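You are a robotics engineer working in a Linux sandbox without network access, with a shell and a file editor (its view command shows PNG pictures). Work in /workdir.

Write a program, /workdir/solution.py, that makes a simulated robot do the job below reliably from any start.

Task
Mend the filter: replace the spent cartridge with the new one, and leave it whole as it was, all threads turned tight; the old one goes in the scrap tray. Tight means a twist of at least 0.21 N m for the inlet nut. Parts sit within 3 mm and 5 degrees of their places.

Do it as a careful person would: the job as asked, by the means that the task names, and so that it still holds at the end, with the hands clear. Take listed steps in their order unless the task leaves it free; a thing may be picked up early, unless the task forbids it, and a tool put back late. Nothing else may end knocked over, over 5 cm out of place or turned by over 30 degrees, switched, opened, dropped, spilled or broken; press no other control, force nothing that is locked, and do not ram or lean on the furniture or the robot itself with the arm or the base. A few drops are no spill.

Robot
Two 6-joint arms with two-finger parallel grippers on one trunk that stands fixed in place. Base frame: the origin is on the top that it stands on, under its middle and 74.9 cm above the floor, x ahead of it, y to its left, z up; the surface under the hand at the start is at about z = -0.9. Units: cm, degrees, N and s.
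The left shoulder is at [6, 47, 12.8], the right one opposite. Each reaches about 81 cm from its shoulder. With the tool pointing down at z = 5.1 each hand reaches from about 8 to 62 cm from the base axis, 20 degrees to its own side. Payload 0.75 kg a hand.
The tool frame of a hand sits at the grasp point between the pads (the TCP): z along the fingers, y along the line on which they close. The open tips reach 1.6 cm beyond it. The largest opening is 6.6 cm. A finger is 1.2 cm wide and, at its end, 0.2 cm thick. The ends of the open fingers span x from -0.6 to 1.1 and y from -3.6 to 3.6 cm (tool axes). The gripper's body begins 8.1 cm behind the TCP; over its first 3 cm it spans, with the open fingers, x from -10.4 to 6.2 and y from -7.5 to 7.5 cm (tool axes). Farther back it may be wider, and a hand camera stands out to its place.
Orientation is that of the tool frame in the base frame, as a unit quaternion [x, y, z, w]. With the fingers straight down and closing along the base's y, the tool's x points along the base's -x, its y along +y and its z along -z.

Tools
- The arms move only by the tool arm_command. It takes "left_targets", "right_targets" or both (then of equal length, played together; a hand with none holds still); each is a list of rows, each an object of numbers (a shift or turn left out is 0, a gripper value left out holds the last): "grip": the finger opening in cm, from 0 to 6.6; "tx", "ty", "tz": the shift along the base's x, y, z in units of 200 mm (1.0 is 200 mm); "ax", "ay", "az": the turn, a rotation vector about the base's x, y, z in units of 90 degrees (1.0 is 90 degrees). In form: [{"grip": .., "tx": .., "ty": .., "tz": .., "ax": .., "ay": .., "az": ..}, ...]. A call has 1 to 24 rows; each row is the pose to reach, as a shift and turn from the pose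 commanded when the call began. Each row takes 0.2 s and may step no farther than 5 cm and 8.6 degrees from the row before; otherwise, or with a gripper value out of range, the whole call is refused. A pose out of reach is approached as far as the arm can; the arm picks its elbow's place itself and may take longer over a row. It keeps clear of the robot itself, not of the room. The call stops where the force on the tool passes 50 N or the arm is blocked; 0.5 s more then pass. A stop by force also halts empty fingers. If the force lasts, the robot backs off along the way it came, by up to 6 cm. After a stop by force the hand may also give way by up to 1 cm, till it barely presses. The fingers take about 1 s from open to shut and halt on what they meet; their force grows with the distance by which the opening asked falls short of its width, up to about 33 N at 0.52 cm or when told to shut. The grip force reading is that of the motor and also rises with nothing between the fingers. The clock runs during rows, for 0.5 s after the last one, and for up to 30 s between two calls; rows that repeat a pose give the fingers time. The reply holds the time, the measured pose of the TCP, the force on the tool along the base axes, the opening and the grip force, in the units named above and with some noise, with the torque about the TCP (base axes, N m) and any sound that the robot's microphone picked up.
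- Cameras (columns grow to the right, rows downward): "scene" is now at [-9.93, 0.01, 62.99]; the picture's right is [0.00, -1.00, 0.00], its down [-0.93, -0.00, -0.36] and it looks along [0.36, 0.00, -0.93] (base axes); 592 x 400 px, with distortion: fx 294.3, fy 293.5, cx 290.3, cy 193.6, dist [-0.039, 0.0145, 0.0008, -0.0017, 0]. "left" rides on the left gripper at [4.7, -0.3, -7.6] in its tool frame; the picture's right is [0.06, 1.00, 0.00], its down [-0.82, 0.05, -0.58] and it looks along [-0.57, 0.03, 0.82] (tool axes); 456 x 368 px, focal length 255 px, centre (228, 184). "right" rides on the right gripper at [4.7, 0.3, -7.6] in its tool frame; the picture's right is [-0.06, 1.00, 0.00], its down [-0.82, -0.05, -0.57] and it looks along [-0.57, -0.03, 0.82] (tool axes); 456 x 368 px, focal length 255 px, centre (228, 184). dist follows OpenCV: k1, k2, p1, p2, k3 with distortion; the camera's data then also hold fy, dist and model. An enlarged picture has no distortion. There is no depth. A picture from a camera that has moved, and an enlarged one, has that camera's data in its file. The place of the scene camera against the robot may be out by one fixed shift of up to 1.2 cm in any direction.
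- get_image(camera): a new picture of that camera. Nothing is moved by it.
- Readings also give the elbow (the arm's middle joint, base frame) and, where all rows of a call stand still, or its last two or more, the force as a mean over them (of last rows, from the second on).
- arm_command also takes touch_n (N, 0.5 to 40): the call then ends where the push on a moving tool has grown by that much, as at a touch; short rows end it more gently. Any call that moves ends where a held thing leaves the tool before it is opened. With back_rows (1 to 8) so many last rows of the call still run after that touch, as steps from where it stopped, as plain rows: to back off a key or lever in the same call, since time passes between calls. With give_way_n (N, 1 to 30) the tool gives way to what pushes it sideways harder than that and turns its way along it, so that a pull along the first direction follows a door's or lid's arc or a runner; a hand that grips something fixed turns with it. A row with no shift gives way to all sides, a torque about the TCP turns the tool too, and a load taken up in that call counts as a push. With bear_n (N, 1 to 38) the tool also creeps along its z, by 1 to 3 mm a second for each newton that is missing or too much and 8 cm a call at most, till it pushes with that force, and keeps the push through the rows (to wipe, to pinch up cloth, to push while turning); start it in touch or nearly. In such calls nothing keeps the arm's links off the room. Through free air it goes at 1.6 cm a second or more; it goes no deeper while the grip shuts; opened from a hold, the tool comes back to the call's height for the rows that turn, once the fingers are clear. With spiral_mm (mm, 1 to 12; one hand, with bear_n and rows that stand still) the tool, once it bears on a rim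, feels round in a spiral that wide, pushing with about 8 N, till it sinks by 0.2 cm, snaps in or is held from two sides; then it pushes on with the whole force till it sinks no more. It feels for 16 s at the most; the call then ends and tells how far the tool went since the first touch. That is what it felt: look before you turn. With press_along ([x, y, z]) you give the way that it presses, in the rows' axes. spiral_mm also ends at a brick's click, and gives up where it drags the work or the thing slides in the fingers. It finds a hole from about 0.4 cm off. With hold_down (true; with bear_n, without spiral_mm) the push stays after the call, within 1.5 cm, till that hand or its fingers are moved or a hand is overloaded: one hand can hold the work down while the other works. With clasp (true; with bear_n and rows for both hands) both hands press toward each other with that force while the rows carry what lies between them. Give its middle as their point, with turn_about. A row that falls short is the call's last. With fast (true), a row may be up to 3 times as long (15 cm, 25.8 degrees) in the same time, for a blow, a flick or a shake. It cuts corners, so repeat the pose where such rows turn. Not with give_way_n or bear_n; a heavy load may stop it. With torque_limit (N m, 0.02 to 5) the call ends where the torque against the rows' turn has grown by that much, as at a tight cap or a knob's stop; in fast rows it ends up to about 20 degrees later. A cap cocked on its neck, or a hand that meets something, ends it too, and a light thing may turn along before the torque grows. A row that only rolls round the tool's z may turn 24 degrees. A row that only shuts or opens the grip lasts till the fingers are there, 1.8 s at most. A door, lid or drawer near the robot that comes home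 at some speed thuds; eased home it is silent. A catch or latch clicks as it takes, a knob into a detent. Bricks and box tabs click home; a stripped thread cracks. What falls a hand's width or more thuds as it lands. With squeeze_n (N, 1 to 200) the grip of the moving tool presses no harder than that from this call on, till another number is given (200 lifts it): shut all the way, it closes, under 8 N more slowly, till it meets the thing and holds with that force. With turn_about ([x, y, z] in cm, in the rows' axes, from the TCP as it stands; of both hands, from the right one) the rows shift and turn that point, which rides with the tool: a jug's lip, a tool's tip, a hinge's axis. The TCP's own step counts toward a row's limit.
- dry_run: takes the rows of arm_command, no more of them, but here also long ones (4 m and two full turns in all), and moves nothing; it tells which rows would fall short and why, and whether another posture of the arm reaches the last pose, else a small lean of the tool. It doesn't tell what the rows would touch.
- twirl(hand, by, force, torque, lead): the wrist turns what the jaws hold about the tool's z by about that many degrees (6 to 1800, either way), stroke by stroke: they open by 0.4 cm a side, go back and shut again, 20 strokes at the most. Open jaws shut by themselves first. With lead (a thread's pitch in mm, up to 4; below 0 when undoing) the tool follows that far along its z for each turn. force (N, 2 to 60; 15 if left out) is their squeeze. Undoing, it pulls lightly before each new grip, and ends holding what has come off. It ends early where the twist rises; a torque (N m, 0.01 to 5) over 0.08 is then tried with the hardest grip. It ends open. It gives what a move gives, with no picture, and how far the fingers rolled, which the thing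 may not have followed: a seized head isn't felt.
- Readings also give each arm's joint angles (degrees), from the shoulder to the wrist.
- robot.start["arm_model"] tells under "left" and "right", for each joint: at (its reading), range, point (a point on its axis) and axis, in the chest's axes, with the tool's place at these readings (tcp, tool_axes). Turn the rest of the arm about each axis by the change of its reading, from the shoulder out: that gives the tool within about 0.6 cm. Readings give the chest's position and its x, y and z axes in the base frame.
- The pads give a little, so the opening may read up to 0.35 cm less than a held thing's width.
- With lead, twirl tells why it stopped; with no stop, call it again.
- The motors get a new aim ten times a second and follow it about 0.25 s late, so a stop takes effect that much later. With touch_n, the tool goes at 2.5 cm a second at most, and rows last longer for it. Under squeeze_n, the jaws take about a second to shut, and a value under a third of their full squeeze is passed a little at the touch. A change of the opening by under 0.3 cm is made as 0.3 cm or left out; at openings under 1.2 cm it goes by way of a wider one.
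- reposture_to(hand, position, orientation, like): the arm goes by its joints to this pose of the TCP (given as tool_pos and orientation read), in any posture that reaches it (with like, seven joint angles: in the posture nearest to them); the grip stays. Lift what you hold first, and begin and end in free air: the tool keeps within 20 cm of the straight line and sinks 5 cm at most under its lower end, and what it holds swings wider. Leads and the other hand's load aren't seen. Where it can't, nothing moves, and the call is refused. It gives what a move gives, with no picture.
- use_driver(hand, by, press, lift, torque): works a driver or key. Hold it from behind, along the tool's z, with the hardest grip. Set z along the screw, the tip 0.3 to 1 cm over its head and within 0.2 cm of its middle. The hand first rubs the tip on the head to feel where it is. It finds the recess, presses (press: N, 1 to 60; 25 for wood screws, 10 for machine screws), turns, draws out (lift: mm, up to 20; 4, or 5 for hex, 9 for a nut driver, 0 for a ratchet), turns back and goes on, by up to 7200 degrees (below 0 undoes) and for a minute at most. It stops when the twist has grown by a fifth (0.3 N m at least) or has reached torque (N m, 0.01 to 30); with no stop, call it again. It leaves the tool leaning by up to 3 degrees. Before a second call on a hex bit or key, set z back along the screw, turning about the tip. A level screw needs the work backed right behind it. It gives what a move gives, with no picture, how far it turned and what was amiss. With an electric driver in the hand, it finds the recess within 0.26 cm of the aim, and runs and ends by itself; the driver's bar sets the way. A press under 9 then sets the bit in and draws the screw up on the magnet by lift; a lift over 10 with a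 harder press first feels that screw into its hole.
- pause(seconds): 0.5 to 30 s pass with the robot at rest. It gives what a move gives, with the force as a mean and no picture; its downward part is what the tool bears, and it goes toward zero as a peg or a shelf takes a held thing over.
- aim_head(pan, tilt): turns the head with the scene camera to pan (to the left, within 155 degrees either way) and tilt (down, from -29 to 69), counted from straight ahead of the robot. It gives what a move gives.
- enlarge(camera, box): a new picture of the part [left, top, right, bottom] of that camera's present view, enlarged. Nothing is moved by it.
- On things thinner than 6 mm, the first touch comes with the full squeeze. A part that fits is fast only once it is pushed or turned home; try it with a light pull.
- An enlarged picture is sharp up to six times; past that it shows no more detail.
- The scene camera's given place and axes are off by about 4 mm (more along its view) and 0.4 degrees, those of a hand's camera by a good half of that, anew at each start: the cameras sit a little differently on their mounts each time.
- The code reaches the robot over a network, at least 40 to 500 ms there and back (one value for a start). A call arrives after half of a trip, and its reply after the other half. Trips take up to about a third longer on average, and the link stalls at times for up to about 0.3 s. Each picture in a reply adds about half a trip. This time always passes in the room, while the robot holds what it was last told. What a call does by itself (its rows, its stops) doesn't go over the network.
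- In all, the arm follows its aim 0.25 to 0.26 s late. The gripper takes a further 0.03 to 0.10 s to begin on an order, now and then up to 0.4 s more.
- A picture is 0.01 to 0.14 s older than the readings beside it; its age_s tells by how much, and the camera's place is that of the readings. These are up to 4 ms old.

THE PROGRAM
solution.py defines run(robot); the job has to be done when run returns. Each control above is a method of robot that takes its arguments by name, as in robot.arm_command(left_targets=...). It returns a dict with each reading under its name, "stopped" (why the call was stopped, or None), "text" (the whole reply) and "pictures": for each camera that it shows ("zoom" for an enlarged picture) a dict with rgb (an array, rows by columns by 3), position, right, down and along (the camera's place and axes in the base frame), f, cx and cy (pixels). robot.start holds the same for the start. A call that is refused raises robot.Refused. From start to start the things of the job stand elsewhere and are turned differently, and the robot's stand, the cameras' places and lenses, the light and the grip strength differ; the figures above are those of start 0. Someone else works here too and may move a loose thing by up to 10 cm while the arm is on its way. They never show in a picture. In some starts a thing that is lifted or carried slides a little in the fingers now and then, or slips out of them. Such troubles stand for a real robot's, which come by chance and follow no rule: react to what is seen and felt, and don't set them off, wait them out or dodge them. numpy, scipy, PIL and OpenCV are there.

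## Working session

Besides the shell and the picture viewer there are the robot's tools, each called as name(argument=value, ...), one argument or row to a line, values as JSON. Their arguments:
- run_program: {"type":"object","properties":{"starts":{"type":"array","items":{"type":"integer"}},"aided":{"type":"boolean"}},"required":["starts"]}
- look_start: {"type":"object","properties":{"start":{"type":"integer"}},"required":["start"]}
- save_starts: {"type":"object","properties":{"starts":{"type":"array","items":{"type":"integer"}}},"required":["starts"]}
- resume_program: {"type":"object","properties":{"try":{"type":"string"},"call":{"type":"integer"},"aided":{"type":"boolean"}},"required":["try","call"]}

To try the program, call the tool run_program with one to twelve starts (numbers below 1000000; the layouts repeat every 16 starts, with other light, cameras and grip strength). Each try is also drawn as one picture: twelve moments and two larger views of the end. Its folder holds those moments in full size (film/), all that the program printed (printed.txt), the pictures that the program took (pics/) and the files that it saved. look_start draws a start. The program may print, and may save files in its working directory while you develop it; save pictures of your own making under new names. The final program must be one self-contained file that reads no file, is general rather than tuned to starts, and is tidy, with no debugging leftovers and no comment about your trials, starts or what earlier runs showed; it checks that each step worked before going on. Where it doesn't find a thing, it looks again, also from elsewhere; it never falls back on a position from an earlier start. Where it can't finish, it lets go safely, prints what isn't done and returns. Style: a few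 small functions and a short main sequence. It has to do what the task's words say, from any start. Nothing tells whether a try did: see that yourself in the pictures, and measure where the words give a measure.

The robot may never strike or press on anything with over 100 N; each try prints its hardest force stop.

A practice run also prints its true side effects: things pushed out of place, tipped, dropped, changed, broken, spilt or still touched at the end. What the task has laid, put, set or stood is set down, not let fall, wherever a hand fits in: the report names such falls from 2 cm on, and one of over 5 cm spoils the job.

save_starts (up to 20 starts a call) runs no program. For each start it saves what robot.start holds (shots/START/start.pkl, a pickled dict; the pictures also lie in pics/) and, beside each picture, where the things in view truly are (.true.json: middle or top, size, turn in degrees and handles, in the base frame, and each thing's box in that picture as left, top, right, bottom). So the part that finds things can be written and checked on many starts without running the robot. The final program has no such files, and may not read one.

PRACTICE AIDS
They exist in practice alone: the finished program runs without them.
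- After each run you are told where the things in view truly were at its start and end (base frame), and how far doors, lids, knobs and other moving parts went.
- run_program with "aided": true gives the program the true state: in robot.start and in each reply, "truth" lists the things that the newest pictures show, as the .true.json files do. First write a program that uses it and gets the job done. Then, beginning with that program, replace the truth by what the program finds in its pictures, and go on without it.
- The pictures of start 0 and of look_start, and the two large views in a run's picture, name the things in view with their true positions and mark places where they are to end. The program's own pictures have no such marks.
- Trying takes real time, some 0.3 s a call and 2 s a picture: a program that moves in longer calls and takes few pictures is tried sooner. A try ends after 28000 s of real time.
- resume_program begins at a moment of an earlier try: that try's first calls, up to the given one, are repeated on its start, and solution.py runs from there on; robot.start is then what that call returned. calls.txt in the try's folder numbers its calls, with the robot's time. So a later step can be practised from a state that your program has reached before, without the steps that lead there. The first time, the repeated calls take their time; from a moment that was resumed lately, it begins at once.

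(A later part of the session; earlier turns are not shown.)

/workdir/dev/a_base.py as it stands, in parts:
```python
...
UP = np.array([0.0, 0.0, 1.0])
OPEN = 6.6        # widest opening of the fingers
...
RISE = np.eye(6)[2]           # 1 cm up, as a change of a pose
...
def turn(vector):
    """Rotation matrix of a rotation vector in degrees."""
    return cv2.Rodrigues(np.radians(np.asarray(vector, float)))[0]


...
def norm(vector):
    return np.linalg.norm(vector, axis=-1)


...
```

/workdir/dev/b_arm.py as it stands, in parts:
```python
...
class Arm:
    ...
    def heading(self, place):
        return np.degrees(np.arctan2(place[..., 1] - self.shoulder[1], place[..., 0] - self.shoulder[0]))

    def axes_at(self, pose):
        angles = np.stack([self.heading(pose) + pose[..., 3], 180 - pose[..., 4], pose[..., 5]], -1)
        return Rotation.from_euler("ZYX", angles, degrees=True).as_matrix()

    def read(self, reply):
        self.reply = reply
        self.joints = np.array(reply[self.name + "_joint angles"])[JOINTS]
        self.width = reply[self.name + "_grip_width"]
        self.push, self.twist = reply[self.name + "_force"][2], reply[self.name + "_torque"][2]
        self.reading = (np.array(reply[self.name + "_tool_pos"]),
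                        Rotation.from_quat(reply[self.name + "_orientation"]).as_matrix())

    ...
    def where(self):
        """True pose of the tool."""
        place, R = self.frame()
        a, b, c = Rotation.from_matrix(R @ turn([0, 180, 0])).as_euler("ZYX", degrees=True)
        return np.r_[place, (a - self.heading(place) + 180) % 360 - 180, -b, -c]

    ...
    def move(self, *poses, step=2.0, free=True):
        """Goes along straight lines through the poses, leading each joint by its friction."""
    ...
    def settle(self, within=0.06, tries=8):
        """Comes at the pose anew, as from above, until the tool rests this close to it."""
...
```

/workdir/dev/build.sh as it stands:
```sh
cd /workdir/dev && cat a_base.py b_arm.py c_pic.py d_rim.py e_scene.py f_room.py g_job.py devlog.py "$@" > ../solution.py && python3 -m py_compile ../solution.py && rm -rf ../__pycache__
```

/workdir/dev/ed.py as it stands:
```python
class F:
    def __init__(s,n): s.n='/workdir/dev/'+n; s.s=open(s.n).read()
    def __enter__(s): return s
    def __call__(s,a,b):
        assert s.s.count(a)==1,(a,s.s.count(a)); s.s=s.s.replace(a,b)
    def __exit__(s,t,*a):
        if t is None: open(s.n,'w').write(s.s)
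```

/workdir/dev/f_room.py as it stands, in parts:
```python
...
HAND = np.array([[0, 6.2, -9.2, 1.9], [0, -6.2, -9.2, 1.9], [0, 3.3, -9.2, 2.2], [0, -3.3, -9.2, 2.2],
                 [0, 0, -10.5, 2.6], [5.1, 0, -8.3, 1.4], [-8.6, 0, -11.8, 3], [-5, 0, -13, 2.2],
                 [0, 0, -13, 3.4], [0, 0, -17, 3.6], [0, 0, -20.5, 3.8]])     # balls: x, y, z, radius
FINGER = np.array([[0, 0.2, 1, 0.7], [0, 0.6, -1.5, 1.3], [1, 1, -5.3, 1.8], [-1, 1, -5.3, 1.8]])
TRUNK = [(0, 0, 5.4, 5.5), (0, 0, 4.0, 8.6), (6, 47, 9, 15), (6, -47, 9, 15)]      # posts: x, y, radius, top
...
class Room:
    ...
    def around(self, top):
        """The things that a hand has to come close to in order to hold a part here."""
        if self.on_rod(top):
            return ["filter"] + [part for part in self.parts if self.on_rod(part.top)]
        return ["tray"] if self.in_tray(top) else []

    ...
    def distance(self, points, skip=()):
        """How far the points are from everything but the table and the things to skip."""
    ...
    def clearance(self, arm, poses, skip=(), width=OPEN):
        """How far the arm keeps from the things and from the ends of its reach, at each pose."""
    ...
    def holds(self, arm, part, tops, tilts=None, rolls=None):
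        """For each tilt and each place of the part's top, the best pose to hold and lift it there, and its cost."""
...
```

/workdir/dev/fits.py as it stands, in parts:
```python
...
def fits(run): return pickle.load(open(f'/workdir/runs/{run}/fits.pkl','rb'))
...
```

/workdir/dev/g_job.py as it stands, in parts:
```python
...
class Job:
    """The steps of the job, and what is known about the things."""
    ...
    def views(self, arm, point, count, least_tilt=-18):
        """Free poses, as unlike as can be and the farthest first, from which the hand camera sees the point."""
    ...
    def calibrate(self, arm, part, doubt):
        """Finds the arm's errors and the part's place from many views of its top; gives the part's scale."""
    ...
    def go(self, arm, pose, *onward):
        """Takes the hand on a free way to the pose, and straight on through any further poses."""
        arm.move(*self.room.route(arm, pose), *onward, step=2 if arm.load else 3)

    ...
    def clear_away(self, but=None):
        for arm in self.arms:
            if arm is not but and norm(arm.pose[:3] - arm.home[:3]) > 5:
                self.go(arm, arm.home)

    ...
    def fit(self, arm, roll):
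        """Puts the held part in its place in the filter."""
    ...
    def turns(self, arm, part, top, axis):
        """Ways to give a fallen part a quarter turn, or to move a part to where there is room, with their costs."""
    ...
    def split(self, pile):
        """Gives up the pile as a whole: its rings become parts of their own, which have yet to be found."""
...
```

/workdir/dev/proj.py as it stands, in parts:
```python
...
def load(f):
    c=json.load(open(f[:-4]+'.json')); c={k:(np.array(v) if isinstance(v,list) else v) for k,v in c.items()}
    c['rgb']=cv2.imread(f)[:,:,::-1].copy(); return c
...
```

View /workdir/pics/m.png

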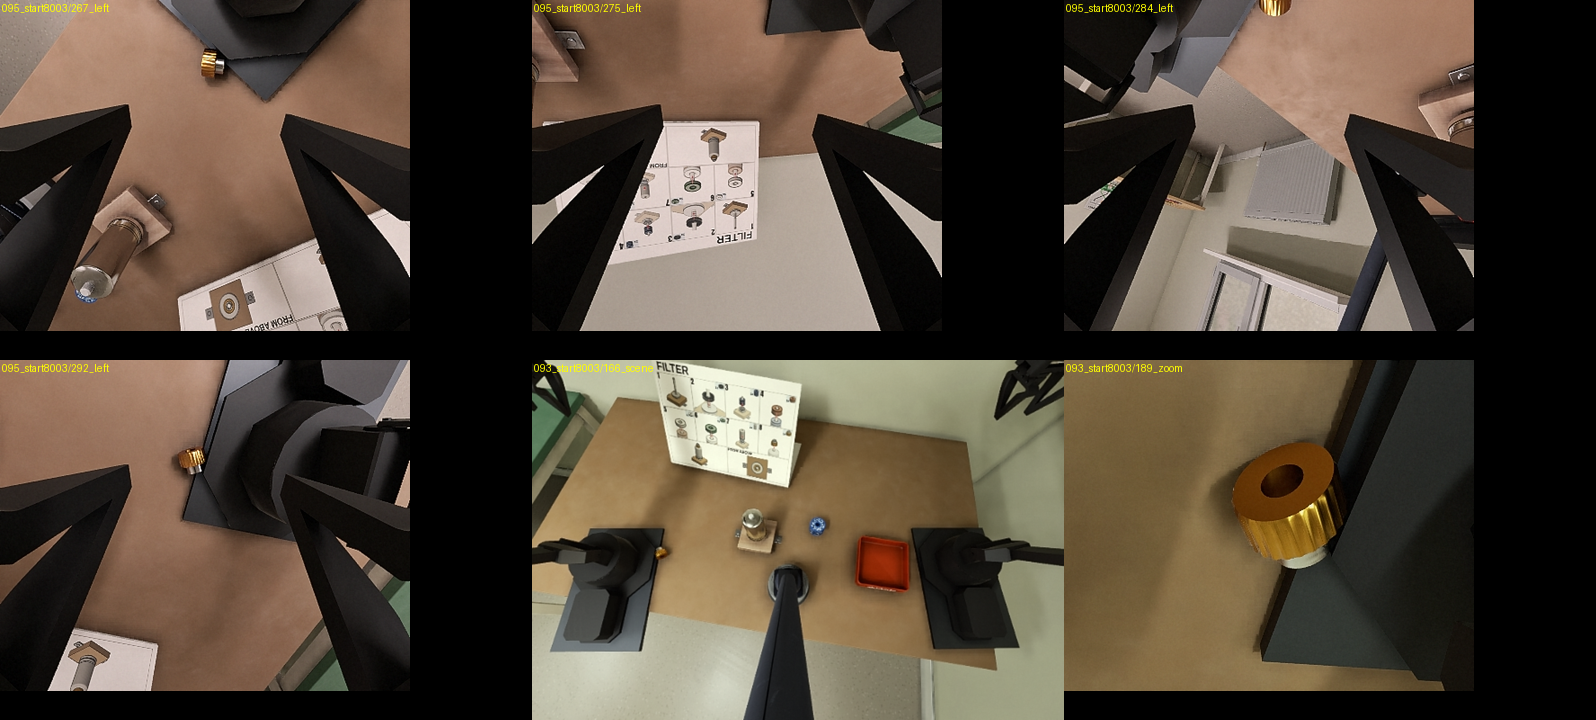

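```bash
cd /workdir/dev && cat > t50.py <<'E'
import pickle,glob,re,numpy as np,types,sys
src=''.join(open(f).read() for f in 'a_base.py b_arm.py c_pic.py d_rim.py e_scene.py f_room.py g_job.py'.split())
G={'note':lambda *a:None}; exec(src,G); globals().update(G)
np.set_printoptions(precision=2,suppress=True,linewidth=200)
start=pickle.load(open(sorted(glob.glob('/workdir/shots/*/start.pkl'))[0],'rb'))
robot=types.SimpleNamespace(start=start)
job=Job(robot); room=job.room
room.rod=np.array([100,0,14.]); room.leaflet=(np.array([150,0,0.]),np.array([1,0,0.]),20); room.table=-20
D=sum([pickle.load(open(f,'rb')) for f in sorted(glob.glob('/workdir/runs/096_*/probe.pkl'))],[])
arms={a.name:a for a in job.arms}
if __name__=='__main__':
    print(start['arm_model']['left']['range'],start['arm_model']['right']['range'])
    J=[(arms[n].heading(p),re.findall(r'joint (\d)',t)[0]) for n,p,t in D if 'at its end' in t]
    print('joint ends',len(J),sorted(set(j for _,j in J)),np.sort(np.abs([h for h,j in J if j=='1']))[:10])
    print('ok headings',np.sort([abs(arms[n].heading(p)) for n,p,t in D if 'every' in t])[-10:])
    g=np.array([room.clearance(arms[n],p[None])[0] for n,p,t in D]); ok=np.array(['every' in t for *_,t in D]); body=np.array(["row 2: the arm would meet" in t for *_,t in D])
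    for a,b in zip([-20,-4,-3,-2,-1,0,1,2,3,4],[-4,-3,-2,-1,0,1,2,3,4,20]):
        m=(g>=a)&(g<b); print(a,b,'ok',(ok&m).sum(),'body',(body&m).sum())
    for i in np.argsort(-g*body)[:14]:
        n,p,t=D[i]; print(n,p,norm(p[:2]-arms[n].shoulder[:2]).round(1),arms[n].heading(p).round(),g[i].round(2),re.findall('short by.*?degrees',t))
E
python3 t50.py
```

```text
[[-175.0, 175.0], [-104.0, 70.0], [0.0, 0.0], [2.0, 178.0], [-175.0, 175.0], [-105.0, 126.0], [-175.0, 175.0]] [[-175.0, 175.0], [-104.0, 70.0], [0.0, 0.0], [2.0, 178.0], [-175.0, 175.0], [-105.0, 126.0], [-175.0, 175.0]]
joint ends 234 ['1', '6'] [106.66 134.72 138.7 ]
ok headings [134.46 134.58 134.98 135.47 136.44 136.56 136.69 137.98 138.67 138.91]
-20 -4 ok 57 body 237
-4 -3 ok 13 body 128
-3 -2 ok 36 body 143
-2 -1 ok 50 body 133
-1 0 ok 78 body 136
0 1 ok 97 body 98
1 2 ok 101 body 48
2 3 ok 128 body 11
3 4 ok 97 body 4
4 20 ok 165 body 4
right [  -5.96  -34.55    6.72 -130.     45.95    0.  ] 17.3 134.0 4.52 ['short by 0.8 cm and 0.0 degrees']
left [ -6.57  35.41   5.72 145.06  23.06   0.  ] 17.1 -137.0 4.42 ['short by 0.7 cm and 0.0 degrees']
left [ -5.41  34.07   6.85 123.54  47.89   0.  ] 17.2 -131.0 4.28 ['short by 0.5 cm and 0.0 degrees']
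right [  -5.37  -35.03    4.68 -135.6    34.95    0.  ] 16.5 134.0 4.11 ['short by 1.2 cm and 0.0 degrees']
left [ -5.6   35.78   8.39 -49.19 -29.16   0.  ] 16.1 -136.0 3.61 ['short by 0.5 cm and 0.0 degrees']
right [  -5.98  -35.17    7.22 -113.23   43.5     0.  ] 16.8 135.0 3.58 ['short by 2.3 cm and 0.0 degrees']
left [ -4.05  34.63   2.78 -44.26 -23.87   0.  ] 15.9 -129.0 3.57 ['short by 1.5 cm and 0.0 degrees']
right [  -5.77  -36.56    6.14 -144.71   20.45    0.  ] 15.7 138.0 3.4 ['short by 2.5 cm and 0.0 degrees']
right [ 14.93 -35.21   3.97 -35.45 -36.72   0.  ] 14.8 53.0 2.82 ['short by 0.4 cm and 0.0 degrees']
right [  2.97 -34.34   3.75  11.07 -40.43   0.  ] 13.0 103.0 2.47 ['short by 0.6 cm and 0.0 degrees']
right [  -3.27  -35.5     6.34 -135.16   34.56    0.  ] 14.8 129.0 2.38 ['short by 1.0 cm and 0.0 degrees']
left [ -3.73  37.39  10.3  -26.95 -27.18   0.  ] 13.7 -135.0 2.35 ['short by 0.8 cm and 0.0 degrees']
right [ 15.03 -35.48   8.74 138.99  48.66   0.  ] 14.6 52.0 2.27 ['short by 0.4 cm and 0.0 degrees']
right [ -0.57 -34.84   7.77  30.3  -32.55   0.  ] 13.8 118.0 2.21 ['short by 0.6 cm and 0.0 degrees']
```

```bash
cd /workdir/dev && cat > t51.py <<'E'
from t50 import *
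from scipy.optimize import minimize
use=[(n,p,'every' in t) for n,p,t in D if 'every' in t or "row 2: the arm would meet" in t]
finger = FINGER + [0, OPEN / 2, 0, 0]
balls = np.vstack([HAND, finger, finger * [1, -1, 1, 1]])
P=np.array([(p[:3]+balls[:,:3]@arms[n].axes_at(p).T)*[1,np.sign(arms[n].shoulder[1]),1] for n,p,_ in use]); ok=np.array([o for *_,o in use])
x,y,z=np.moveaxis(P,-1,0)
def rounded(out,over): return np.where((out>0)&(over>0),np.hypot(out,over),np.maximum(out,over))
def post(px,r,top): return rounded(np.hypot(x-px,y-47)-r,z-top)
def box(x1,h,top): return rounded(rounded(x-x1,np.abs(y-47)-h),z-top)
M={'post':(lambda v:post(6,*v),[9,15]),
   'post2':(lambda v:np.minimum(post(6,*v[:2]),post(*v[2:])),[9,15,-6,9,6]),
   'post3':(lambda v:np.min([post(6,*v[:2]),post(*v[2:5]),post(6,*v[5:])],0),[8,20,-6,9,6,11,5]),
   'postbox':(lambda v:np.minimum(post(6,*v[:2]),box(*v[2:])),[8,18,14,9,6]),
   'box':(lambda v:box(*v),[14,9,12])}
for k,(f,v0) in M.items():
    gap=lambda v:(f(v)-balls[:,3]).min(-1)
    r=minimize(lambda v:np.logaddexp(0,-2*gap(v)*np.where(ok,1,-1)).mean(),v0,method='Powell')
    g=gap(r.x); print(k,r.x,round(r.fun,3),'wrong',((g>0)!=ok).mean().round(3),'worst blocked',np.sort(g[~ok])[[-1,-5,-20]],'worst ok',np.sort(g[ok])[[0,5,20]])
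    which=(f(r.x)-balls[:,3]).argmin(-1)
    if k=='postbox':
        for b in range(len(balls)):
            m=(which==b)&(np.abs(g)<3)
            if m.sum()>5: print('   ',balls[b],m.sum(),'false free',((g>0)&~ok&m).sum(),'false blocked',((g<0)&ok&m).sum())
E
python3 t51.py
```

```text
post [11.3   8.67] 0.177 wrong 0.05 worst blocked [3.01 1.81 0.59] worst ok [-1.2  -0.63 -0.36]
post2 [11.18  8.41  5.02 11.26  8.81] 0.168 wrong 0.058 worst blocked [2.54 1.35 0.47] worst ok [-1.07 -0.69 -0.39]
post3 [ 4.58 15.03  3.19 10.33  8.93 11.25  8.34] 0.158 wrong 0.052 worst blocked [1.7  0.72 0.21] worst ok [-1.15 -0.82 -0.4 ]
postbox [ 5.62 14.17 16.02  9.58  8.38] 0.247 wrong 0.111 worst blocked [1.54 1.2  0.8 ] worst ok [-2.79 -1.53 -1.07]
    [ 0.   6.2 -9.2  1.9] 31 false free 2 false blocked 1
    [ 0.  -6.2 -9.2  1.9] 28 false free 3 false blocked 0
    [ 5.1  0.  -8.3  1.4] 98 false free 3 false blocked 8
    [ -8.6   0.  -11.8   3. ] 22 false free 0 false blocked 0
    [0.  3.5 1.  0.7] 294 false free 23 false blocked 20
    [ 0.   3.9 -1.5  1.3] 149 false free 9 false blocked 12
    [ 1.   4.3 -5.3  1.8] 88 false free 9 false blocked 9
    [-1.   4.3 -5.3  1.8] 72 false free 10 false blocked 4
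    [ 0.  -3.5  1.   0.7] 259 false free 17 false blocked 14
    [ 0.  -3.9 -1.5  1.3] 164 false free 14 false blocked 16
    [ 1.  -4.3 -5.3  1.8] 104 false free 7 false blocked 9
    [-1.  -4.3 -5.3  1.8] 55 false free 3 false blocked 2
box [15.92  9.56  8.68] 0.26 wrong 0.118 worst blocked [2.27 1.33 0.87] worst ok [-2.76 -1.61 -1.09]
```

```bash
cd /workdir/dev && diff -q g_job.py keep6/g_job.py; diff -q f_room.py keep6/f_room.py; python3 - <<'E'
from ed import F
with F('f_room.py') as r:
    r('''TRUNK = [(0, 0, 5.4, 5.5), (0, 0, 4.0, 8.6), (6, 47, 9, 15), (6, -47, 9, 15)]      # posts: x, y, radius, top
''','''TRUNK = [(0, 0, 5.4, 5.5), (0, 0, 4.0, 8.6)]      # posts: x, y, radius, top
TRUNK += [post for y in (47, -47) for post in ((6, y, 11.2, 8.6), (6, y, 7, 15), (-2, y, 7.5, 9))]
''')
    r('''    def holds(self, arm, part, tops, tilts=None, rolls=None):
        """For each tilt and each place of the part's top, the best pose to hold and lift it there, and its cost."""
''','''    def holds(self, arm, part, tops, tilts=None, rolls=None, back=0):
        """For each tilt and each place of the part's top, the best pose to hold and lift it there, and its cost.

        The hand may be asked to stay back along its fingers, so that only their tips hold the part.
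        """
''')
    r('''        rise, skip = (self.rise(part, tops[0]), self.around(tops[0])) if len(tops) == 1 else (5, [])
        gap = np.min([self.clearance(arm, poses.reshape(-1, 6) + height * RISE, [part, *skip], 2 * part.radius + 1.5)
''','''        listed = poses.reshape(-1, 6)
        listed[:, :3] -= back * arm.axes_at(listed)[:, :, 2]
        rise, skip = (self.rise(part, tops[0]), self.around(tops[0])) if len(tops) == 1 else (5, [])
        gap = np.min([self.clearance(arm, listed + height * RISE, [part, *skip], 2 * part.radius + 1.5)
''')
with F('g_job.py') as r:
    r('''        if free.sum() < count:
            return []
''','''        if not free.any():
            return []
''')
    r("while len(chosen) < count:","while len(chosen) < min(count, len(poses)):")
    r('''        ways = [(side, tilt, tilt) for side in range(0, 360, 90 if part.height < OPEN - 2 else 180)
                for tilt in (-25, 0, 25, 45) if lies or not side % 180]
        for side, first, last in ways if upright else ways + [(180, 50, -40), (0, -40, 50)]:
''','''        ways = [(side, tilt, tilt, 1.2) for side in range(0, 360, 90 if part.height < OPEN - 2 else 180)
                for tilt in (-40, -25, 0, 25, 45) if lies or not side % 180]
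        ways += [(*way[:3], 1.2 + 0.55 * part.radius) for way in ways if way[0] % 180]      # its faces near the rim
        for side, first, last, back in ways if upright else ways + [(180, 50, -40, 1.2), (0, -40, 50, 1.2)]:
''')
    r("[middle + (part.depth + 0.8) * UP], [first], rolls)","[middle + part.depth * UP], [first], rolls, back)")
    r('''            pick[:3] = middle - 1.2 * arm.axes_at(pick)[:, 2]
''','')
    r("put[2] = room.table + rest + 1.2 * np.cos(np.radians(last))","put[2] = room.table + rest + back * np.cos(np.radians(last))")
    r('''            cost = costs.min() + 40 * arm.caution * self.random.random()      # after a stop, other ways get a chance
            yield cost, arm,''','''            chance = 40 * arm.caution * self.random.random()      # after a stop, other ways get their turn
            yield costs.min() + 10 * back + chance, arm,''')
    r('''            yield costs.min() + 10 * back + chance, arm, pick, put, top, axis, part.height if side % 180 else 2 * part.radius
''','''            width = part.height if side % 180 else 2 * part.radius
            yield costs.min() + 10 * back + chance, arm, pick, put, top, axis, width
''')
    r('''        above = (part.height / 2 + 4) * RISE
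        self.clear_away(but=arm)
        self.go(arm, pick + above)
        arm.move(pick, step=1.5)
        arm.settle(0.15)
''','''        above = (part.height / 2 + 4) * RISE
        before = pick + above - np.r_[2 * arm.axes_at(pick)[:2, 2], np.zeros(4)]
        self.clear_away(but=arm)
        self.go(arm, before)
        with suppress(Missed):      # as far as it goes
            arm.move(pick, step=1.5)
            arm.settle(0.15)
''')
    r("arm.move(pick + above, step=1)","arm.move(before, step=1)")
    r('''        arm = min(self.arms, key=lambda arm: (not arm.calibrated, norm(arm.shoulder - place)))
        foot, step''','''        arm = self.arm_near(place, part)
        foot, step''')
    r('''    def inspect(self, part, place):
''','''    def arm_near(self, place, fallen):
        """The arm for a fallen part; if that has to be one not used yet, it is calibrated on another part."""
        arm = min(self.arms, key=lambda arm: norm(arm.shoulder - place) - 35 * arm.calibrated)
        self.clear_away(but=arm)
        if not arm.calibrated:
            parts = [part for part in self.room.parts if part is not fallen and part.top is not None]
            self.calibrate(arm, min(parts, key=lambda part: norm(part.top - arm.shoulder) - part.top[2]), 0.4)
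        return arm

    def inspect(self, part, place):
''')
E
python3 t50.py | sed -n 4,20p
cat > t52.py <<'E'
from t50 import *
room.table=-0.9; room.rod=np.array([14.5,8.7,13.2]); room.leaflet=(np.array([38,14,-0.9]),np.array([0.97,-0.24,0.]),21)
line=np.arange(-40,40,2.); c=np.stack(np.meshgrid(line,line,[room.table],indexing='ij'),-1).reshape(-1,3); c=c[(c[:,0]>-4)&(np.abs(c[:,1])<33)]
room.bare=(c,np.full(len(c),8.)); arm=job.worker=job.arms[0]
for part in [job.nut,job.new,job.rings[2],job.rings[0],job.housing]:
    print(part.name)
    for x in (-6,-2,2,6,9,12,15):
        row=[]
        for yaw in (-30,-15,0,15,30):
            axis=turn(yaw*UP)[:,0]
            mid=np.array([x,36.8-part.radius*abs(axis[0])-part.height/2*abs(axis[1])*(0.3 if part is job.nut else 1),room.table+part.radius]); top=mid+part.height/2*axis
            ends=[(top,axis)]+([(top-part.height*axis,-axis)] if part not in (job.nut,job.housing) else [])
            o=min([w for e in ends for w in job.turns(arm,part,*e)],key=lambda o:o[0])
            row.append('%4.0f t%3.0f w%.1f'%(o[0],o[2][4],o[6]))
        part.top=np.r_[mid[:2],room.table+part.height+(3 if part.tint else 0)]; n=len(job.views(arm,mid,12,12)); part.top=None
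        print('  x',x,'views',n,' | '.join(row))
E
time python3 t52.py
```

```text
-20 -4 ok 57 body 216
-4 -3 ok 13 body 158
-3 -2 ok 22 body 187
-2 -1 ok 28 body 194
-1 0 ok 73 body 158
0 1 ok 186 body 29
1 2 ok 178 body 0
2 3 ok 130 body 0
3 4 ok 77 body 0
4 20 ok 58 body 0
left [ -5.41  34.07   6.85 123.54  47.89   0.  ] 17.2 -131.0 0.96 ['short by 0.5 cm and 0.0 degrees']
right [  -5.96  -34.55    6.72 -130.     45.95    0.  ] 17.3 134.0 0.93 ['short by 0.8 cm and 0.0 degrees']
left [ -6.57  35.41   5.72 145.06  23.06   0.  ] 17.1 -137.0 0.86 ['short by 0.7 cm and 0.0 degrees']
right [ 22.67 -40.2    1.59 -61.33   2.21   0.  ] 18.0 22.0 0.69 ['short by 0.4 cm and 0.0 degrees']
right [  -3.25  -37.06   11.28 -112.38   23.83    0.  ] 13.6 133.0 0.66 ['short by 0.4 cm and 0.0 degrees']
right [ 14.93 -35.21   3.97 -35.45 -36.72   0.  ] 14.8 53.0 0.62 ['short by 0.4 cm and 0.0 degrees']
left [  4.29  35.68  10.8  133.16  22.99   0.  ] 11.5 -99.0 0.58 ['short by 0.4 cm and 0.0 degrees']
inlet nut
  x -6 views 12   52 t-25 w2.5 |   52 t-25 w2.5 |   52 t-25 w2.5 |   53 t-25 w3.1 |   51 t-25 w3.1
  x -2 views 12   53 t-25 w2.5 |   55 t-25 w2.5 |   58 t-25 w2.5 |   66 t-40 w3.1 |   57 t-25 w3.1
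  x 2 views 3   72 t-25 w2.5 |   63 t-25 w2.5 |   84 t-25 w2.5 |  107 t-25 w2.5 |  inf t-40 w3.1
  x 6 views 4  inf t-40 w3.1 |  100 t-25 w2.5 |   78 t-25 w2.5 |  100 t-25 w2.5 |  inf t-40 w3.1
  x 9 views 2  inf t-40 w3.1 |  114 t-40 w2.5 |   87 t-25 w2.5 |   67 t-25 w2.5 |   90 t-25 w2.5
  x 12 views 12   66 t-40 w3.1 |   95 t-25 w2.5 |   72 t-25 w2.5 |   58 t-25 w2.5 |   56 t-25 w2.5
  x 15 views 12   34 t-40 w3.1 |   36 t-40 w3.1 |   39 t-40 w3.1 |   49 t 50 w3.1 |   52 t-25 w2.5
new cartridge
  x -6 views 12   52 t-25 w3.7 |   40 t 50 w4.3 |   36 t-40 w4.3 |   33 t-40 w4.3 |   32 t-40 w4.3
  x -2 views 12   52 t-25 w3.7 |   53 t-25 w3.7 |   56 t-25 w3.7 |   37 t-40 w4.3 |   34 t-40 w4.3
  x 2 views 12   56 t-25 w3.7 |   55 t-25 w3.7 |   68 t-25 w3.7 |   80 t-40 w3.7 |   74 t-40 w4.3
  x 6 views 12   88 t-40 w3.7 |   70 t-25 w3.7 |   58 t-25 w3.7 |   70 t-25 w3.7 |   89 t-40 w3.7
  x 9 views 12  103 t-25 w3.7 |   80 t-40 w3.7 |   69 t-25 w3.7 |   56 t-25 w3.7 |   58 t-25 w3.7
  x 12 views 12   39 t-40 w4.3 |   67 t-40 w4.3 |   59 t-25 w3.7 |   54 t-25 w3.7 |   53 t-25 w3.7
  x 15 views 12   32 t-40 w4.3 |   35 t-40 w4.3 |   39 t-40 w4.3 |   43 t 50 w4.3 |   52 t-25 w3.7
bead cup
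  x -6 views 12   52 t-25 w2.0 |   41 t 50 w4.3 |   35 t-40 w4.3 |   33 t-40 w4.3 |   32 t-40 w4.3
  x -2 views 12   52 t-25 w2.0 |   53 t-25 w2.0 |   57 t-25 w2.0 |   38 t-40 w4.3 |   34 t-40 w4.3
  x 2 views 12   58 t-25 w2.0 |   55 t-25 w2.0 |   69 t-25 w2.0 |   87 t-25 w2.0 |  114 t-40 w2.0
  x 6 views 12  101 t-40 w2.0 |   73 t-25 w2.0 |   59 t-25 w2.0 |   73 t-25 w2.0 |  103 t-40 w2.0
  x 9 views 12  115 t-40 w2.0 |   86 t-40 w2.0 |   69 t-25 w2.0 |   56 t-25 w2.0 |   69 t-25 w2.0
  x 12 views 12   39 t-40 w4.3 |   67 t-40 w4.3 |   59 t-25 w2.0 |   55 t-25 w2.0 |   53 t-25 w2.0
  x 15 views 12   33 t-40 w4.3 |   34 t-40 w4.3 |   38 t-40 w4.3 |   43 t 50 w4.3 |   52 t-25 w2.0
inlet screen
  x -6 views 12   52 t-25 w0.9 |   41 t 50 w4.3 |   35 t-40 w4.3 |   33 t-40 w4.3 |   32 t-40 w4.3
  x -2 views 12   52 t-25 w0.9 |   53 t-25 w0.9 |   57 t-25 w0.9 |   39 t-40 w4.3 |   35 t-40 w4.3
  x 2 views 12   59 t-25 w0.9 |   56 t-25 w0.9 |   69 t-25 w0.9 |   93 t-25 w0.9 |  inf t-40 w4.3
  x 6 views 10  111 t-40 w0.9 |   78 t-25 w0.9 |   59 t-25 w0.9 |   78 t-25 w0.9 |  113 t-40 w0.9
  x 9 views 12  inf t-40 w4.3 |   92 t-40 w0.9 |   69 t-25 w0.9 |   57 t-25 w0.9 |   72 t-25 w0.9
  x 12 views 12   50 t-40 w4.3 |   74 t-40 w4.3 |   59 t-25 w0.9 |   55 t-25 w0.9 |   54 t-25 w0.9
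  x 15 views 12   33 t-40 w4.3 |   35 t-40 w4.3 |   38 t-40 w4.3 |   48 t 50 w4.3 |   52 t-25 w0.9
housing
  x -6 views 12   41 t 50 w5.2 |   71 t-25 w5.2 |   75 t-40 w5.2 |   55 t-25 w5.2 |   51 t-25 w5.2
  x -2 views 12   41 t 50 w5.2 |  inf t-40 w5.2 |  inf t-40 w5.2 |   84 t-25 w5.2 |   55 t-25 w5.2
  x 2 views 12   43 t 50 w5.2 |  inf t-40 w5.2 |  inf t-40 w5.2 |  inf t-40 w5.2 |  inf t-40 w5.2
  x 6 views 12   38 t-40 w5.2 |  inf t-40 w5.2 |  inf t-40 w5.2 |  inf t-40 w5.2 |  inf t-40 w5.2
  x 9 views 12   34 t-40 w5.2 |   49 t-40 w5.2 |  inf t-40 w5.2 |  inf t-40 w5.2 |  inf t-40 w5.2
  x 12 views 12   32 t-40 w5.2 |   34 t-40 w5.2 |   57 t-40 w5.2 |   70 t 50 w5.2 |  inf t-40 w5.2
  x 15 views 12   32 t-40 w5.2 |   32 t-40 w5.2 |   34 t-40 w5.2 |   35 t-40 w5.2 |   39 t 50 w5.2
real	2m1.301s
user	1m51.891s
sys	0m9.396s
```

```bash
cd /workdir && sh dev/build.sh x_resume.py && echo built
```

```text
built
```

resume_program(
  try="093_start8003",
  call=134,
  aided=true,
)

```text
start 8003: the program ran to its end; ended at 403 s after 108 calls; force stops 0; side effects: none; picture: runs/097_start8003/film.png
truly, at the start (base frame, cm): new cartridge middle [16.7, -8.2, 1.0], turned 142.0 degrees; filter housing middle [14.4, 8.7, 7.7], turned -99.0 degrees; inlet nut middle [14.4, 8.7, 13.5], turned 56.0 degrees; scrap top [5.8, -25.4, -0.5], turned -99.0 degrees; leaflet middle [44.2, 17.0, 11.6], turned -104.0 degrees; scrap tray middle [5.8, -25.4, 0.8], turned -99.0 degrees
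truly, at the end (base frame, cm): new cartridge middle [16.7, -8.2, 1.0], turned 142.0 degrees; filter housing middle [14.4, 8.6, 7.7], turned -99.0 degrees; inlet nut middle [9.1, 35.3, 0.6], turned 123.0 degrees; scrap top [5.8, -25.4, -0.5], turned -99.0 degrees; leaflet middle [44.2, 17.0, 11.6], turned -104.0 degrees; scrap tray middle [5.8, -25.4, 0.8], turned -99.0 degrees
Stopped the inlet nut is nowhere to be seen
```

```bash
cd /workdir && cp dev/final_v6.py solution.py; grep -v "spot\| low " $(ls -d runs/*_start8003 | tail -1)/notes.txt | cut -c1-220 | head -70
```

```text
[3] chart 1.02 [ 0.34 -1.07  0.42] -0.99 [  6.13 -24.97  -0.59]
[11] LOCATED new cartridge [17.01 -7.97  2.62]
[20] views 6 -0.93
[20] route [-1.   -1.92 -4.  ] [ 7.62  4.62 16.34] 1.21 1.21 1.21
[23] fallen inlet nut [ 9.49 34.79  0.54] [10.42 36.06  0.52] [0.85 0.53 0.  ] 0.84
[25] fallen inlet nut [ 9.49 34.79  0.54] [10.25 36.17  0.24] [0.85 0.52 0.01] 0.64
[25] plan turn inlet nut 97.03 2 left [  9.55  34.73   2.08  16.45 -25.     0.  ] [ 20.    24.     2.38  60.   -25.     0.  ] 2.46
[29] grasp inlet nut [-0.06  0.09 -0.14  0.23 -0.36  0.04] 0.00 3.05
[29] MISSED the fingers did not close on the inlet nut
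[31] route [6.95 3.23 7.52] [-2.67 -0.86 -4.  ] 2.28 2.28 2.28
[49] views 2 -1.37
[49] route [-0.86 -0.7  -3.62] [10.36  7.25 17.64] 1.19 1.19 1.19
[52] fallen inlet nut [ 9.49 34.78  0.54] [10.82 35.96  1.09] [0.87 0.49 0.05] 0.62
[54] fallen inlet nut [ 9.49 34.78  0.54] [10.39 36.1   0.47] [ 0.85  0.53 -0.01] 0.68
[54] route [11.71  2.35 20.  ] [-0.54 -3.75 -1.47] 1.03 0.99 1.03
[77] views 99 2.54
[77] route [-3.96 -1.98 -3.03] [5.46 2.4  3.92] 3.02 2.37 3.02
[90] route [ -0.08 -10.33  -4.  ] [ 4.45 -8.01 -0.86] 3.00 -7.44 2.50
[98] route [ 10.59 -11.65  -0.71] [  2.05 -14.    -1.74] 2.65 -12.57 2.65
[106] route [ 8.91  3.9  10.47] [ 0.55 -0.55 -0.83] 2.65 -0.60 2.65
[108] views 0 -27.30
[108] cpu 29.72
```

```bash
cd /workdir && python3 - <<'E'
import pickle
s,log=pickle.load(open('/workdir/runs/097_start8003/log.pkl','rb'))
for i in range(24,31):
    a,k,r=log[i]; print(i,a,len(k.get('left_targets',[])),[ (x,r.get('left_'+x)) for x in ('tool_pos','orientation','force','grip_width','gripper_force','joint angles')],r.get('stopped'))
print([t for t in log[24][2]['truth'] if 'nut' in t['name']])
E
ls runs/097_start8003/film runs/097_start8003/pics/*.png | tr '\n' ' ' | cut -c1-1800
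```

```text
24 enlarge 0 [('tool_pos', None), ('orientation', None), ('force', None), ('grip_width', None), ('gripper_force', None), ('joint angles', None)] None
25 arm_command 24 [('tool_pos', [9.75, 34.25, 7.75]), ('orientation', [0.479, 0.85, 0.092, -0.199]), ('force', [-3.8, 5.9, -1.5]), ('grip_width', 6.55), ('gripper_force', 0.1), ('joint angles', [66.1, -16.6, 0.0, 142.2, 5.1, 79.3, 5.1])] None
26 arm_command 1 [('tool_pos', [9.72, 34.28, 7.74]), ('orientation', [0.474, 0.852, 0.093, -0.201]), ('force', [-3.1, 6.1, -1.0]), ('grip_width', 6.55), ('gripper_force', 0.0), ('joint angles', [65.9, -16.5, 0.0, 142.2, 5.2, 79.5, 5.6])] None
27 arm_command 6 [('tool_pos', [9.55, 34.13, 7.04]), ('orientation', [0.475, 0.852, 0.092, -0.199]), ('force', [1.3, -1.0, 4.7]), ('grip_width', 6.55), ('gripper_force', 0.0), ('joint angles', [66.5, -15.5, 0.0, 142.9, 5.5, 77.6, 5.9])] None
28 arm_command 1 [('tool_pos', [9.49, 34.22, 6.9]), ('orientation', [0.474, 0.852, 0.093, -0.202]), ('force', [1.4, -2.9, 3.5]), ('grip_width', 0.0), ('gripper_force', 25.5), ('joint angles', [66.6, -15.2, 0.0, 143.1, 5.6, 77.3, 5.9])] None
29 arm_command 1 [('tool_pos', [9.47, 34.22, 6.9]), ('orientation', [0.474, 0.852, 0.093, -0.202]), ('force', [0.5, 0.0, 3.2]), ('grip_width', 6.61), ('gripper_force', 0.1), ('joint angles', [66.6, -15.2, 0.0, 143.1, 5.6, 77.3, 5.9])] None
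30 arm_command 7 [('tool_pos', [9.28, 34.31, 12.77]), ('orientation', [0.48, 0.849, 0.093, -0.199]), ('force', [-0.3, -0.9, -5.8]), ('grip_width', 6.61), ('gripper_force', 0.0), ('joint angles', [67.2, -22.9, 0.0, 136.4, 5.4, 91.4, 7.2])] None
[{'name': 'inlet nut', 'centre': [9.1, 35.3, 0.6], 'size': [3.0, 3.0, 2.5], 'yaw': 123.0, 'tilt': 90, 'foot_top_z': [-1.2, 2.5]}]
runs/097_start8003/pics/166_left.png runs/097_start8003/pics/167_right.png runs/097_start8003/pics/170_scene.png runs/097_start8003/pics/171_zoom.png runs/097_start8003/pics/172_zoom.png runs/097_start8003/pics/173_zoom.png runs/097_start8003/pics/174_zoom.png runs/097_start8003/pics/175_zoom.png runs/097_start8003/pics/176_zoom.png runs/097_start8003/pics/178_scene.png runs/097_start8003/pics/179_zoom.png runs/097_start8003/pics/180_zoom.png runs/097_start8003/pics/181_zoom.png runs/097_start8003/pics/182_zoom.png runs/097_start8003/pics/183_zoom.png runs/097_start8003/pics/185_scene.png runs/097_start8003/pics/188_zoom.png runs/097_start8003/pics/190_zoom.png runs/097_start8003/pics/200_scene.png runs/097_start8003/pics/201_zoom.png runs/097_start8003/pics/202_zoom.png runs/097_start8003/pics/203_zoom.png runs/097_start8003/pics/204_zoom.png runs/097_start8003/pics/205_zoom.png runs/097_start8003/pics/206_zoom.png runs/097_start8003/pics/208_scene.png runs/097_start8003/pics/209_zoom.png runs/097_start8003/pics/210_zoom.png runs/097_start8003/pics/211_zoom.png runs/097_start8003/pics/212_zoom.png runs/097_start8003/pics/213_zoom.png runs/097_start8003/pics/215_scene.png runs/097_start8003/pics/218_zoom.png runs/097_start8003/pics/220_zoom.png runs/097_start8003/pics/225_scene.png runs/097_start8003/pics/226_zoom.png runs/097_start8003/pics/227_zoom.png runs/097_start8003/pics/228_zoom.png runs/097_start8003/pics/229_zoom.png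 runs/097_start8003/pics/230_zoom.png runs/097_start8003/pics/232_scene.png runs/097_start8003/pics/233_zoom.png runs/097_start8003/pics/234_zoom.png runs/097_start8003/pics/235_zoom.png runs/097_start8003/pics/236_zoom.png runs/097_start8003/pics/237_zoom.png runs/097_start8003/pics/239_scene.png runs/097_start8003/pics/240_zoom.png runs/097_start
```

```bash
cd /workdir/dev && python3 - <<'E'
from t50 import *
s,log=pickle.load(open('/workdir/runs/097_start8003/log.pkl','rb'))
print([l for l in log[27][2]['text'].split('\n') if 'reach' in l])
print(np.array([list(r.values()) for r in log[27][1]['left_targets']])*[20,20,20,90,90,90])
arm=arms['left']
finger = FINGER + [0, OPEN / 2, 0, 0]
balls = np.vstack([HAND, finger, finger * [1, -1, 1, 1]])
for run,i in (('097',27),('095',25),('095',54)):
    s,log=pickle.load(open('/workdir/runs/%s_start8003/log.pkl'%run,'rb'))
    arm.read(log[i][2]); p,R=arm.reading; P=p+balls[:,:3]@R.T
    print(np.c_[balls,norm(P[:,:2]-[6,47]),P[:,2],room.distance(P)-balls[:,3]][[5,11,12,13,15,16]])
E
```

```text
["left hand out of reach, approached as far as the arm can: row 1 (row 1: the arm would meet the robot's body; short by 0.6 cm and 0.0 degrees)"]
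[[-0.5   0.52 -1.65  0.74  0.63 -0.7 ]
 [-0.65  0.71 -2.95  0.77  0.57 -1.05]
 [-0.75  0.91 -4.25  0.79  0.51 -1.23]
 [-0.82  1.03 -5.03  0.81  0.47 -1.35]
 [-0.85  1.08 -5.39  0.82  0.45 -1.4 ]
 [-0.86  1.11 -5.55  0.82  0.44 -1.43]]
[[ 5.1   0.   -8.3   1.4  12.24 16.72  4.11]
 [ 0.    3.5   1.    0.7  12.37  6.02  0.47]
 [ 0.    3.9  -1.5   1.3  13.43  8.27  0.93]
 [ 1.    4.3  -5.3   1.8  14.16 12.12  2.8 ]
 [ 0.   -3.5   1.    0.7  14.39  6.25  2.49]
 [ 0.   -3.9  -1.5   1.3  15.48  8.52  2.98]]
[[ 5.1   0.   -8.3   1.4  11.93 17.16  3.99]
 [ 0.    3.5   1.    0.7  12.08  6.46  0.18]
 [ 0.    3.9  -1.5   1.3  13.15  8.7   0.66]
 [ 1.    4.3  -5.3   1.8  13.91 12.55  2.99]
 [ 0.   -3.5   1.    0.7  14.04  6.7   2.14]
 [ 0.   -3.9  -1.5   1.3  15.13  8.97  2.65]]
[[ 5.1   0.   -8.3   1.4  11.86 17.47  4.05]
 [ 0.    3.5   1.    0.7  12.41  6.8   0.51]
 [ 0.    3.9  -1.5   1.3  13.44  9.08  0.99]
 [ 1.    4.3  -5.3   1.8  14.09 12.94  3.42]
 [ 0.   -3.5   1.    0.7  14.12  7.01  2.22]
 [ 0.   -3.9  -1.5   1.3  15.17  9.31  2.73]]
```

```bash
cd /workdir/dev && python3 - <<'E'
from ed import F
with F('f_room.py') as r:
    r('''        """For each tilt and each place of the part's top, the best pose to hold and lift it there, and its cost.

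        The hand may be asked to stay back along its fingers, so that only their tips hold the part.
        """
''','''        """For each tilt and each place of the part's top, the best pose to hold and lift it there, and its cost.

        The hand may be asked to stay back along its fingers, by one length or by one for each of x, y and z.
        """
''')
with F('g_job.py') as r:
    r('''        ways = [(side, tilt, tilt, 1.2) for side in''','''        ways = [(side, tilt, tilt, 0) for side in''')
    r('''        ways += [(*way[:3], 1.2 + 0.55 * part.radius) for way in ways if way[0] % 180]      # its faces near the rim
        for side, first, last, back in ways if upright else ways + [(180, 50, -40, 1.2), (0, -40, 50, 1.2)]:
''','''        ways += [(*way[:3], 2) for way in ways if way[0] % 180 and way[1]]      # its faces can be held off centre
        for side, first, last, off in ways if upright else ways + [(180, 50, -40, 0), (0, -40, 50, 0)]:
''')
    r("[first], rolls, back)","[first], rolls, 1.2 + off * (1 - UP))")
    r("rest + back * np.cos","rest + 1.2 * np.cos")
    r("costs.min() + 10 * back + chance","costs.min() + 5 * off + chance")
    r("chance = 40 * arm.caution * self.random.random()","chance = 200 * arm.caution * self.random.random()")
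    r('''        before = pick + above - np.r_[2 * arm.axes_at(pick)[:2, 2], np.zeros(4)]
        self.clear_away(but=arm)
        self.go(arm, before)
        with suppress(Missed):      # as far as it goes
            arm.move(pick, step=1.5)
''','''        beside = pick - np.r_[2.5 * arm.axes_at(pick)[:2, 2], np.zeros(4)]
        self.clear_away(but=arm)
        self.go(arm, beside + above)
        arm.move(beside + 0.2 * RISE, step=1.5)
        with suppress(Missed):      # as far as it goes
            arm.move(pick, step=0.5)
''')
    r("arm.move(before, step=1)","arm.move(beside + above, step=1)")
    r("def views(self, arm, point, count, least_tilt=-18):","def views(self, arm, point, count, least_tilt=-18, roll=100):")
    r("[-3, -1.5, 4, -100, least_tilt, -16], [0, 1.5, 11, 100, 36, 16]","[-3, -1.5, 4, -roll, least_tilt, -16], [0, 1.5, 11, roll, 36, 16]")
    r("self.views(arm, place, 12, 12)","self.views(arm, place, 12, 12, 140)")
    r('''                if any(norm(top - fit[1]) < 0.5 and axis @ fit[2] > 0.97 for fit in fits):
                    return top, axis
                fits.append((quality, top, axis))
''','''                fits.append((quality, top, axis))
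                alike = [fit for fit in fits if norm(top - fit[1]) < 0.5 and axis @ fit[2] > 0.97]
                if len(alike) > 1:
                    return max(alike, key=lambda fit: fit[0])[1:]
''')
    r('''        self.clear_away(but=arm)
        if not arm.calibrated:
            parts = ''','''        self.clear_away(but=arm)
        for each in self.arms:      # a fallen part may leave little room
            each.caution = min(each.caution, 0.15)
        if not arm.calibrated:
            parts = ''')
E
python3 t52.py | head -16; cd ..; sh dev/build.sh x_resume.py && echo built
```

```text
inlet nut
  x -6 views 12   40 t-25 w2.5 |   40 t-25 w2.5 |   40 t-25 w2.5 |   41 t-25 w3.1 |   39 t-25 w3.1
  x -2 views 12   41 t-25 w2.5 |   43 t-25 w2.5 |   46 t-25 w2.5 |   54 t-40 w3.1 |   45 t-25 w3.1
  x 2 views 3   55 t-25 w2.5 |   51 t-25 w2.5 |   57 t-25 w2.5 |   75 t-40 w2.5 |  105 t-40 w2.5
  x 6 views 2   96 t-40 w2.5 |   66 t-40 w2.5 |   56 t-25 w2.5 |   66 t-40 w2.5 |   94 t-40 w2.5
  x 9 views 5  inf t-40 w3.1 |   79 t-40 w2.5 |   60 t-25 w2.5 |   54 t-25 w2.5 |   63 t-25 w2.5
  x 12 views 12   54 t-40 w3.1 |   66 t-40 w2.5 |   56 t-25 w2.5 |   46 t-25 w2.5 |   44 t-25 w2.5
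  x 15 views 12   22 t-40 w3.1 |   24 t-40 w3.1 |   27 t-40 w3.1 |   37 t 50 w3.1 |   40 t-25 w2.5
new cartridge
  x -6 views 12   40 t-25 w3.7 |   28 t 50 w4.3 |   24 t-40 w4.3 |   21 t-40 w4.3 |   20 t-40 w4.3
  x -2 views 12   40 t-25 w3.7 |   41 t-25 w3.7 |   44 t-25 w3.7 |   25 t-40 w4.3 |   22 t-40 w4.3
  x 2 views 12   44 t-25 w3.7 |   43 t-25 w3.7 |   55 t-25 w3.7 |   57 t-25 w3.7 |   62 t-40 w4.3
  x 6 views 12   64 t-25 w3.7 |   55 t-25 w3.7 |   46 t-25 w3.7 |   55 t-25 w3.7 |   65 t-25 w3.7
  x 9 views 12   75 t-40 w3.7 |   57 t-25 w3.7 |   55 t-25 w3.7 |   44 t-25 w3.7 |   46 t-25 w3.7
  x 12 views 12   27 t-40 w4.3 |   55 t-40 w4.3 |   47 t-25 w3.7 |   42 t-25 w3.7 |   41 t-25 w3.7
  x 15 views 12   20 t-40 w4.3 |   23 t-40 w4.3 |   27 t-40 w4.3 |   31 t 50 w4.3 |   40 t-25 w3.7
built
```

resume_program(
  try="093_start8003",
  call=134,
  aided=true,
)

```text
start 8003: the program ran to its end; ended at 511 s after 144 calls; force stops 0; side effects: none; picture: runs/098_start8003/film.png
truly, at the start (base frame, cm): new cartridge middle [16.7, -8.2, 1.0], turned 142.0 degrees; filter housing middle [14.4, 8.7, 7.7], turned -99.0 degrees; inlet nut middle [14.4, 8.7, 13.5], turned 56.0 degrees; scrap top [5.8, -25.4, -0.5], turned -99.0 degrees; leaflet middle [44.2, 17.0, 11.6], turned -104.0 degrees; scrap tray middle [5.8, -25.4, 0.8], turned -99.0 degrees
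truly, at the end (base frame, cm): new cartridge middle [16.7, -8.2, 1.0], turned 142.0 degrees; filter housing middle [14.4, 8.6, 7.7], turned -99.0 degrees; inlet nut middle [19.4, 24.5, 0.4], turned -133.0 degrees; scrap top [5.8, -25.4, -0.5], turned -99.0 degrees; leaflet middle [44.2, 17.0, 11.6], turned -104.0 degrees; scrap tray middle [5.8, -25.4, 0.8], turned -99.0 degrees
done
```

```bash
cd /workdir && cp dev/final_v6.py solution.py; grep -v "spot\| low " $(ls -d runs/*_start8003 | tail -1)/notes.txt | cut -c1-220 | head -70
```

```text
[3] chart 1.02 [ 0.34 -1.07  0.42] -0.99 [  6.13 -24.97  -0.59]
[11] LOCATED new cartridge [17.01 -7.97  2.62]
[20] views 99 1.52
[23] fallen inlet nut [ 9.49 34.79  0.54] [10.4  36.08  0.53] [0.85 0.52 0.07] 0.59
[25] fallen inlet nut [ 9.49 34.79  0.54] [10.41 36.09  0.48] [ 0.85  0.53 -0.  ] 0.65
[27] fallen inlet nut [ 9.49 34.79  0.54] [10.42 36.06  0.49] [ 0.85  0.53 -0.  ] 0.62
[27] plan turn inlet nut 64.84 4 left [ 10.36  33.63   1.4   16.43 -40.     0.  ] [ 18.    24.     1.46  60.   -40.     0.  ] 2.46
[27] route [ 0.26 -0.74  0.68] [ 4.35 -0.23  2.67] 2.46 1.37 2.46
[33] grasp inlet nut [-0.04  0.05 -0.04  0.12 -0.05 -0.09] 2.41 3.05
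[43] stood [-0.02 -0.06 -0.11  0.16 -0.13  0.25]
[47] look inlet nut [15.72 25.06 -0.28] [-0.36 -0.31 -0.63] 0.19
[47] MISSED the inlet nut is not where it was
[67] views 735 6.64
[67] route [-3.02 -4.83 -4.  ] [3.81 1.23 6.64] 4.13 1.47 2.89
[69] fallen inlet nut [15.88 23.3   0.54] [16.2  25.22  0.36] [0.07 1.   0.01] 0.82
[71] fallen inlet nut [15.88 23.3   0.54] [16.87 23.85  1.57] [ 0.94 -0.01  0.34] 0.55
[74] fallen inlet nut [15.88 23.3   0.54] [18.19 23.9  -0.79] [ 0.34  0.28 -0.9 ] 0.53
[76] fallen inlet nut [15.88 23.3   0.54] [16.04 25.24  0.54] [ 0.08  1.   -0.  ] 1.23
[76] plan turn inlet nut 34.97 20 left [15.94 23.9   1.74 62.37  0.    0.  ] [-2.   14.    1.74 60.    0.    0.  ] 2.46
[81] grasp inlet nut [ 0.09  0.02 -0.03  0.3   0.07 -0.06] 2.41 3.05
[91] stood [-0.11 -0.03  0.04  0.04  0.26  0.59]
[95] look inlet nut [-2.65 13.91  1.26] [-1.42 -1.06  0.74] 0.18
[95] MISSED the inlet nut is not where it was
[116] views 777 6.69
[116] route [-5.48 -7.28 -4.  ] [2.33 1.38 1.12] 5.68 0.99 3.08
[118] fallen inlet nut [-1.95 13.17  0.54] [-2.92 12.54 -0.74] [-0.55  0.83  0.11] 0.61
[120] fallen inlet nut [-1.95 13.17  0.54] [-0.89 12.56  1.26] [ 0.64 -0.76 -0.05] 0.57
[123] fallen inlet nut [-1.95 13.17  0.54] [-0.98 14.68  0.42] [ 0.7   0.72 -0.01] 1.10
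[125] fallen inlet nut [-1.95 13.17  0.54] [-1.19 14.71  0.57] [0.69 0.72 0.  ] 1.19
[125] plan turn inlet nut 20.13 19 left [ -1.48  14.39   1.34 -29.95  50.     0.  ] [ 20.    24.     1.04   0.   -40.     0.  ] 3.05
[125] route [-0.57 -0.62  4.27] [-1.13  2.38  6.68] 3.13 -0.85 2.81
[129] grasp inlet nut [ 0.11 -0.13 -0.08  0.52 -0.2   0.2 ] 2.83 3.05
[130] route [10.26 -0.11  2.73] [-0.72 -1.43  2.15] 3.13 -0.09 2.88
[140] stood [ 0.01 -0.01  0.06 -0.24  0.25  0.36]
[144] look inlet nut [19.63 24.51  1.49] [-0.02 -0.    0.  ] 1.13
[144] cpu 51.87
```

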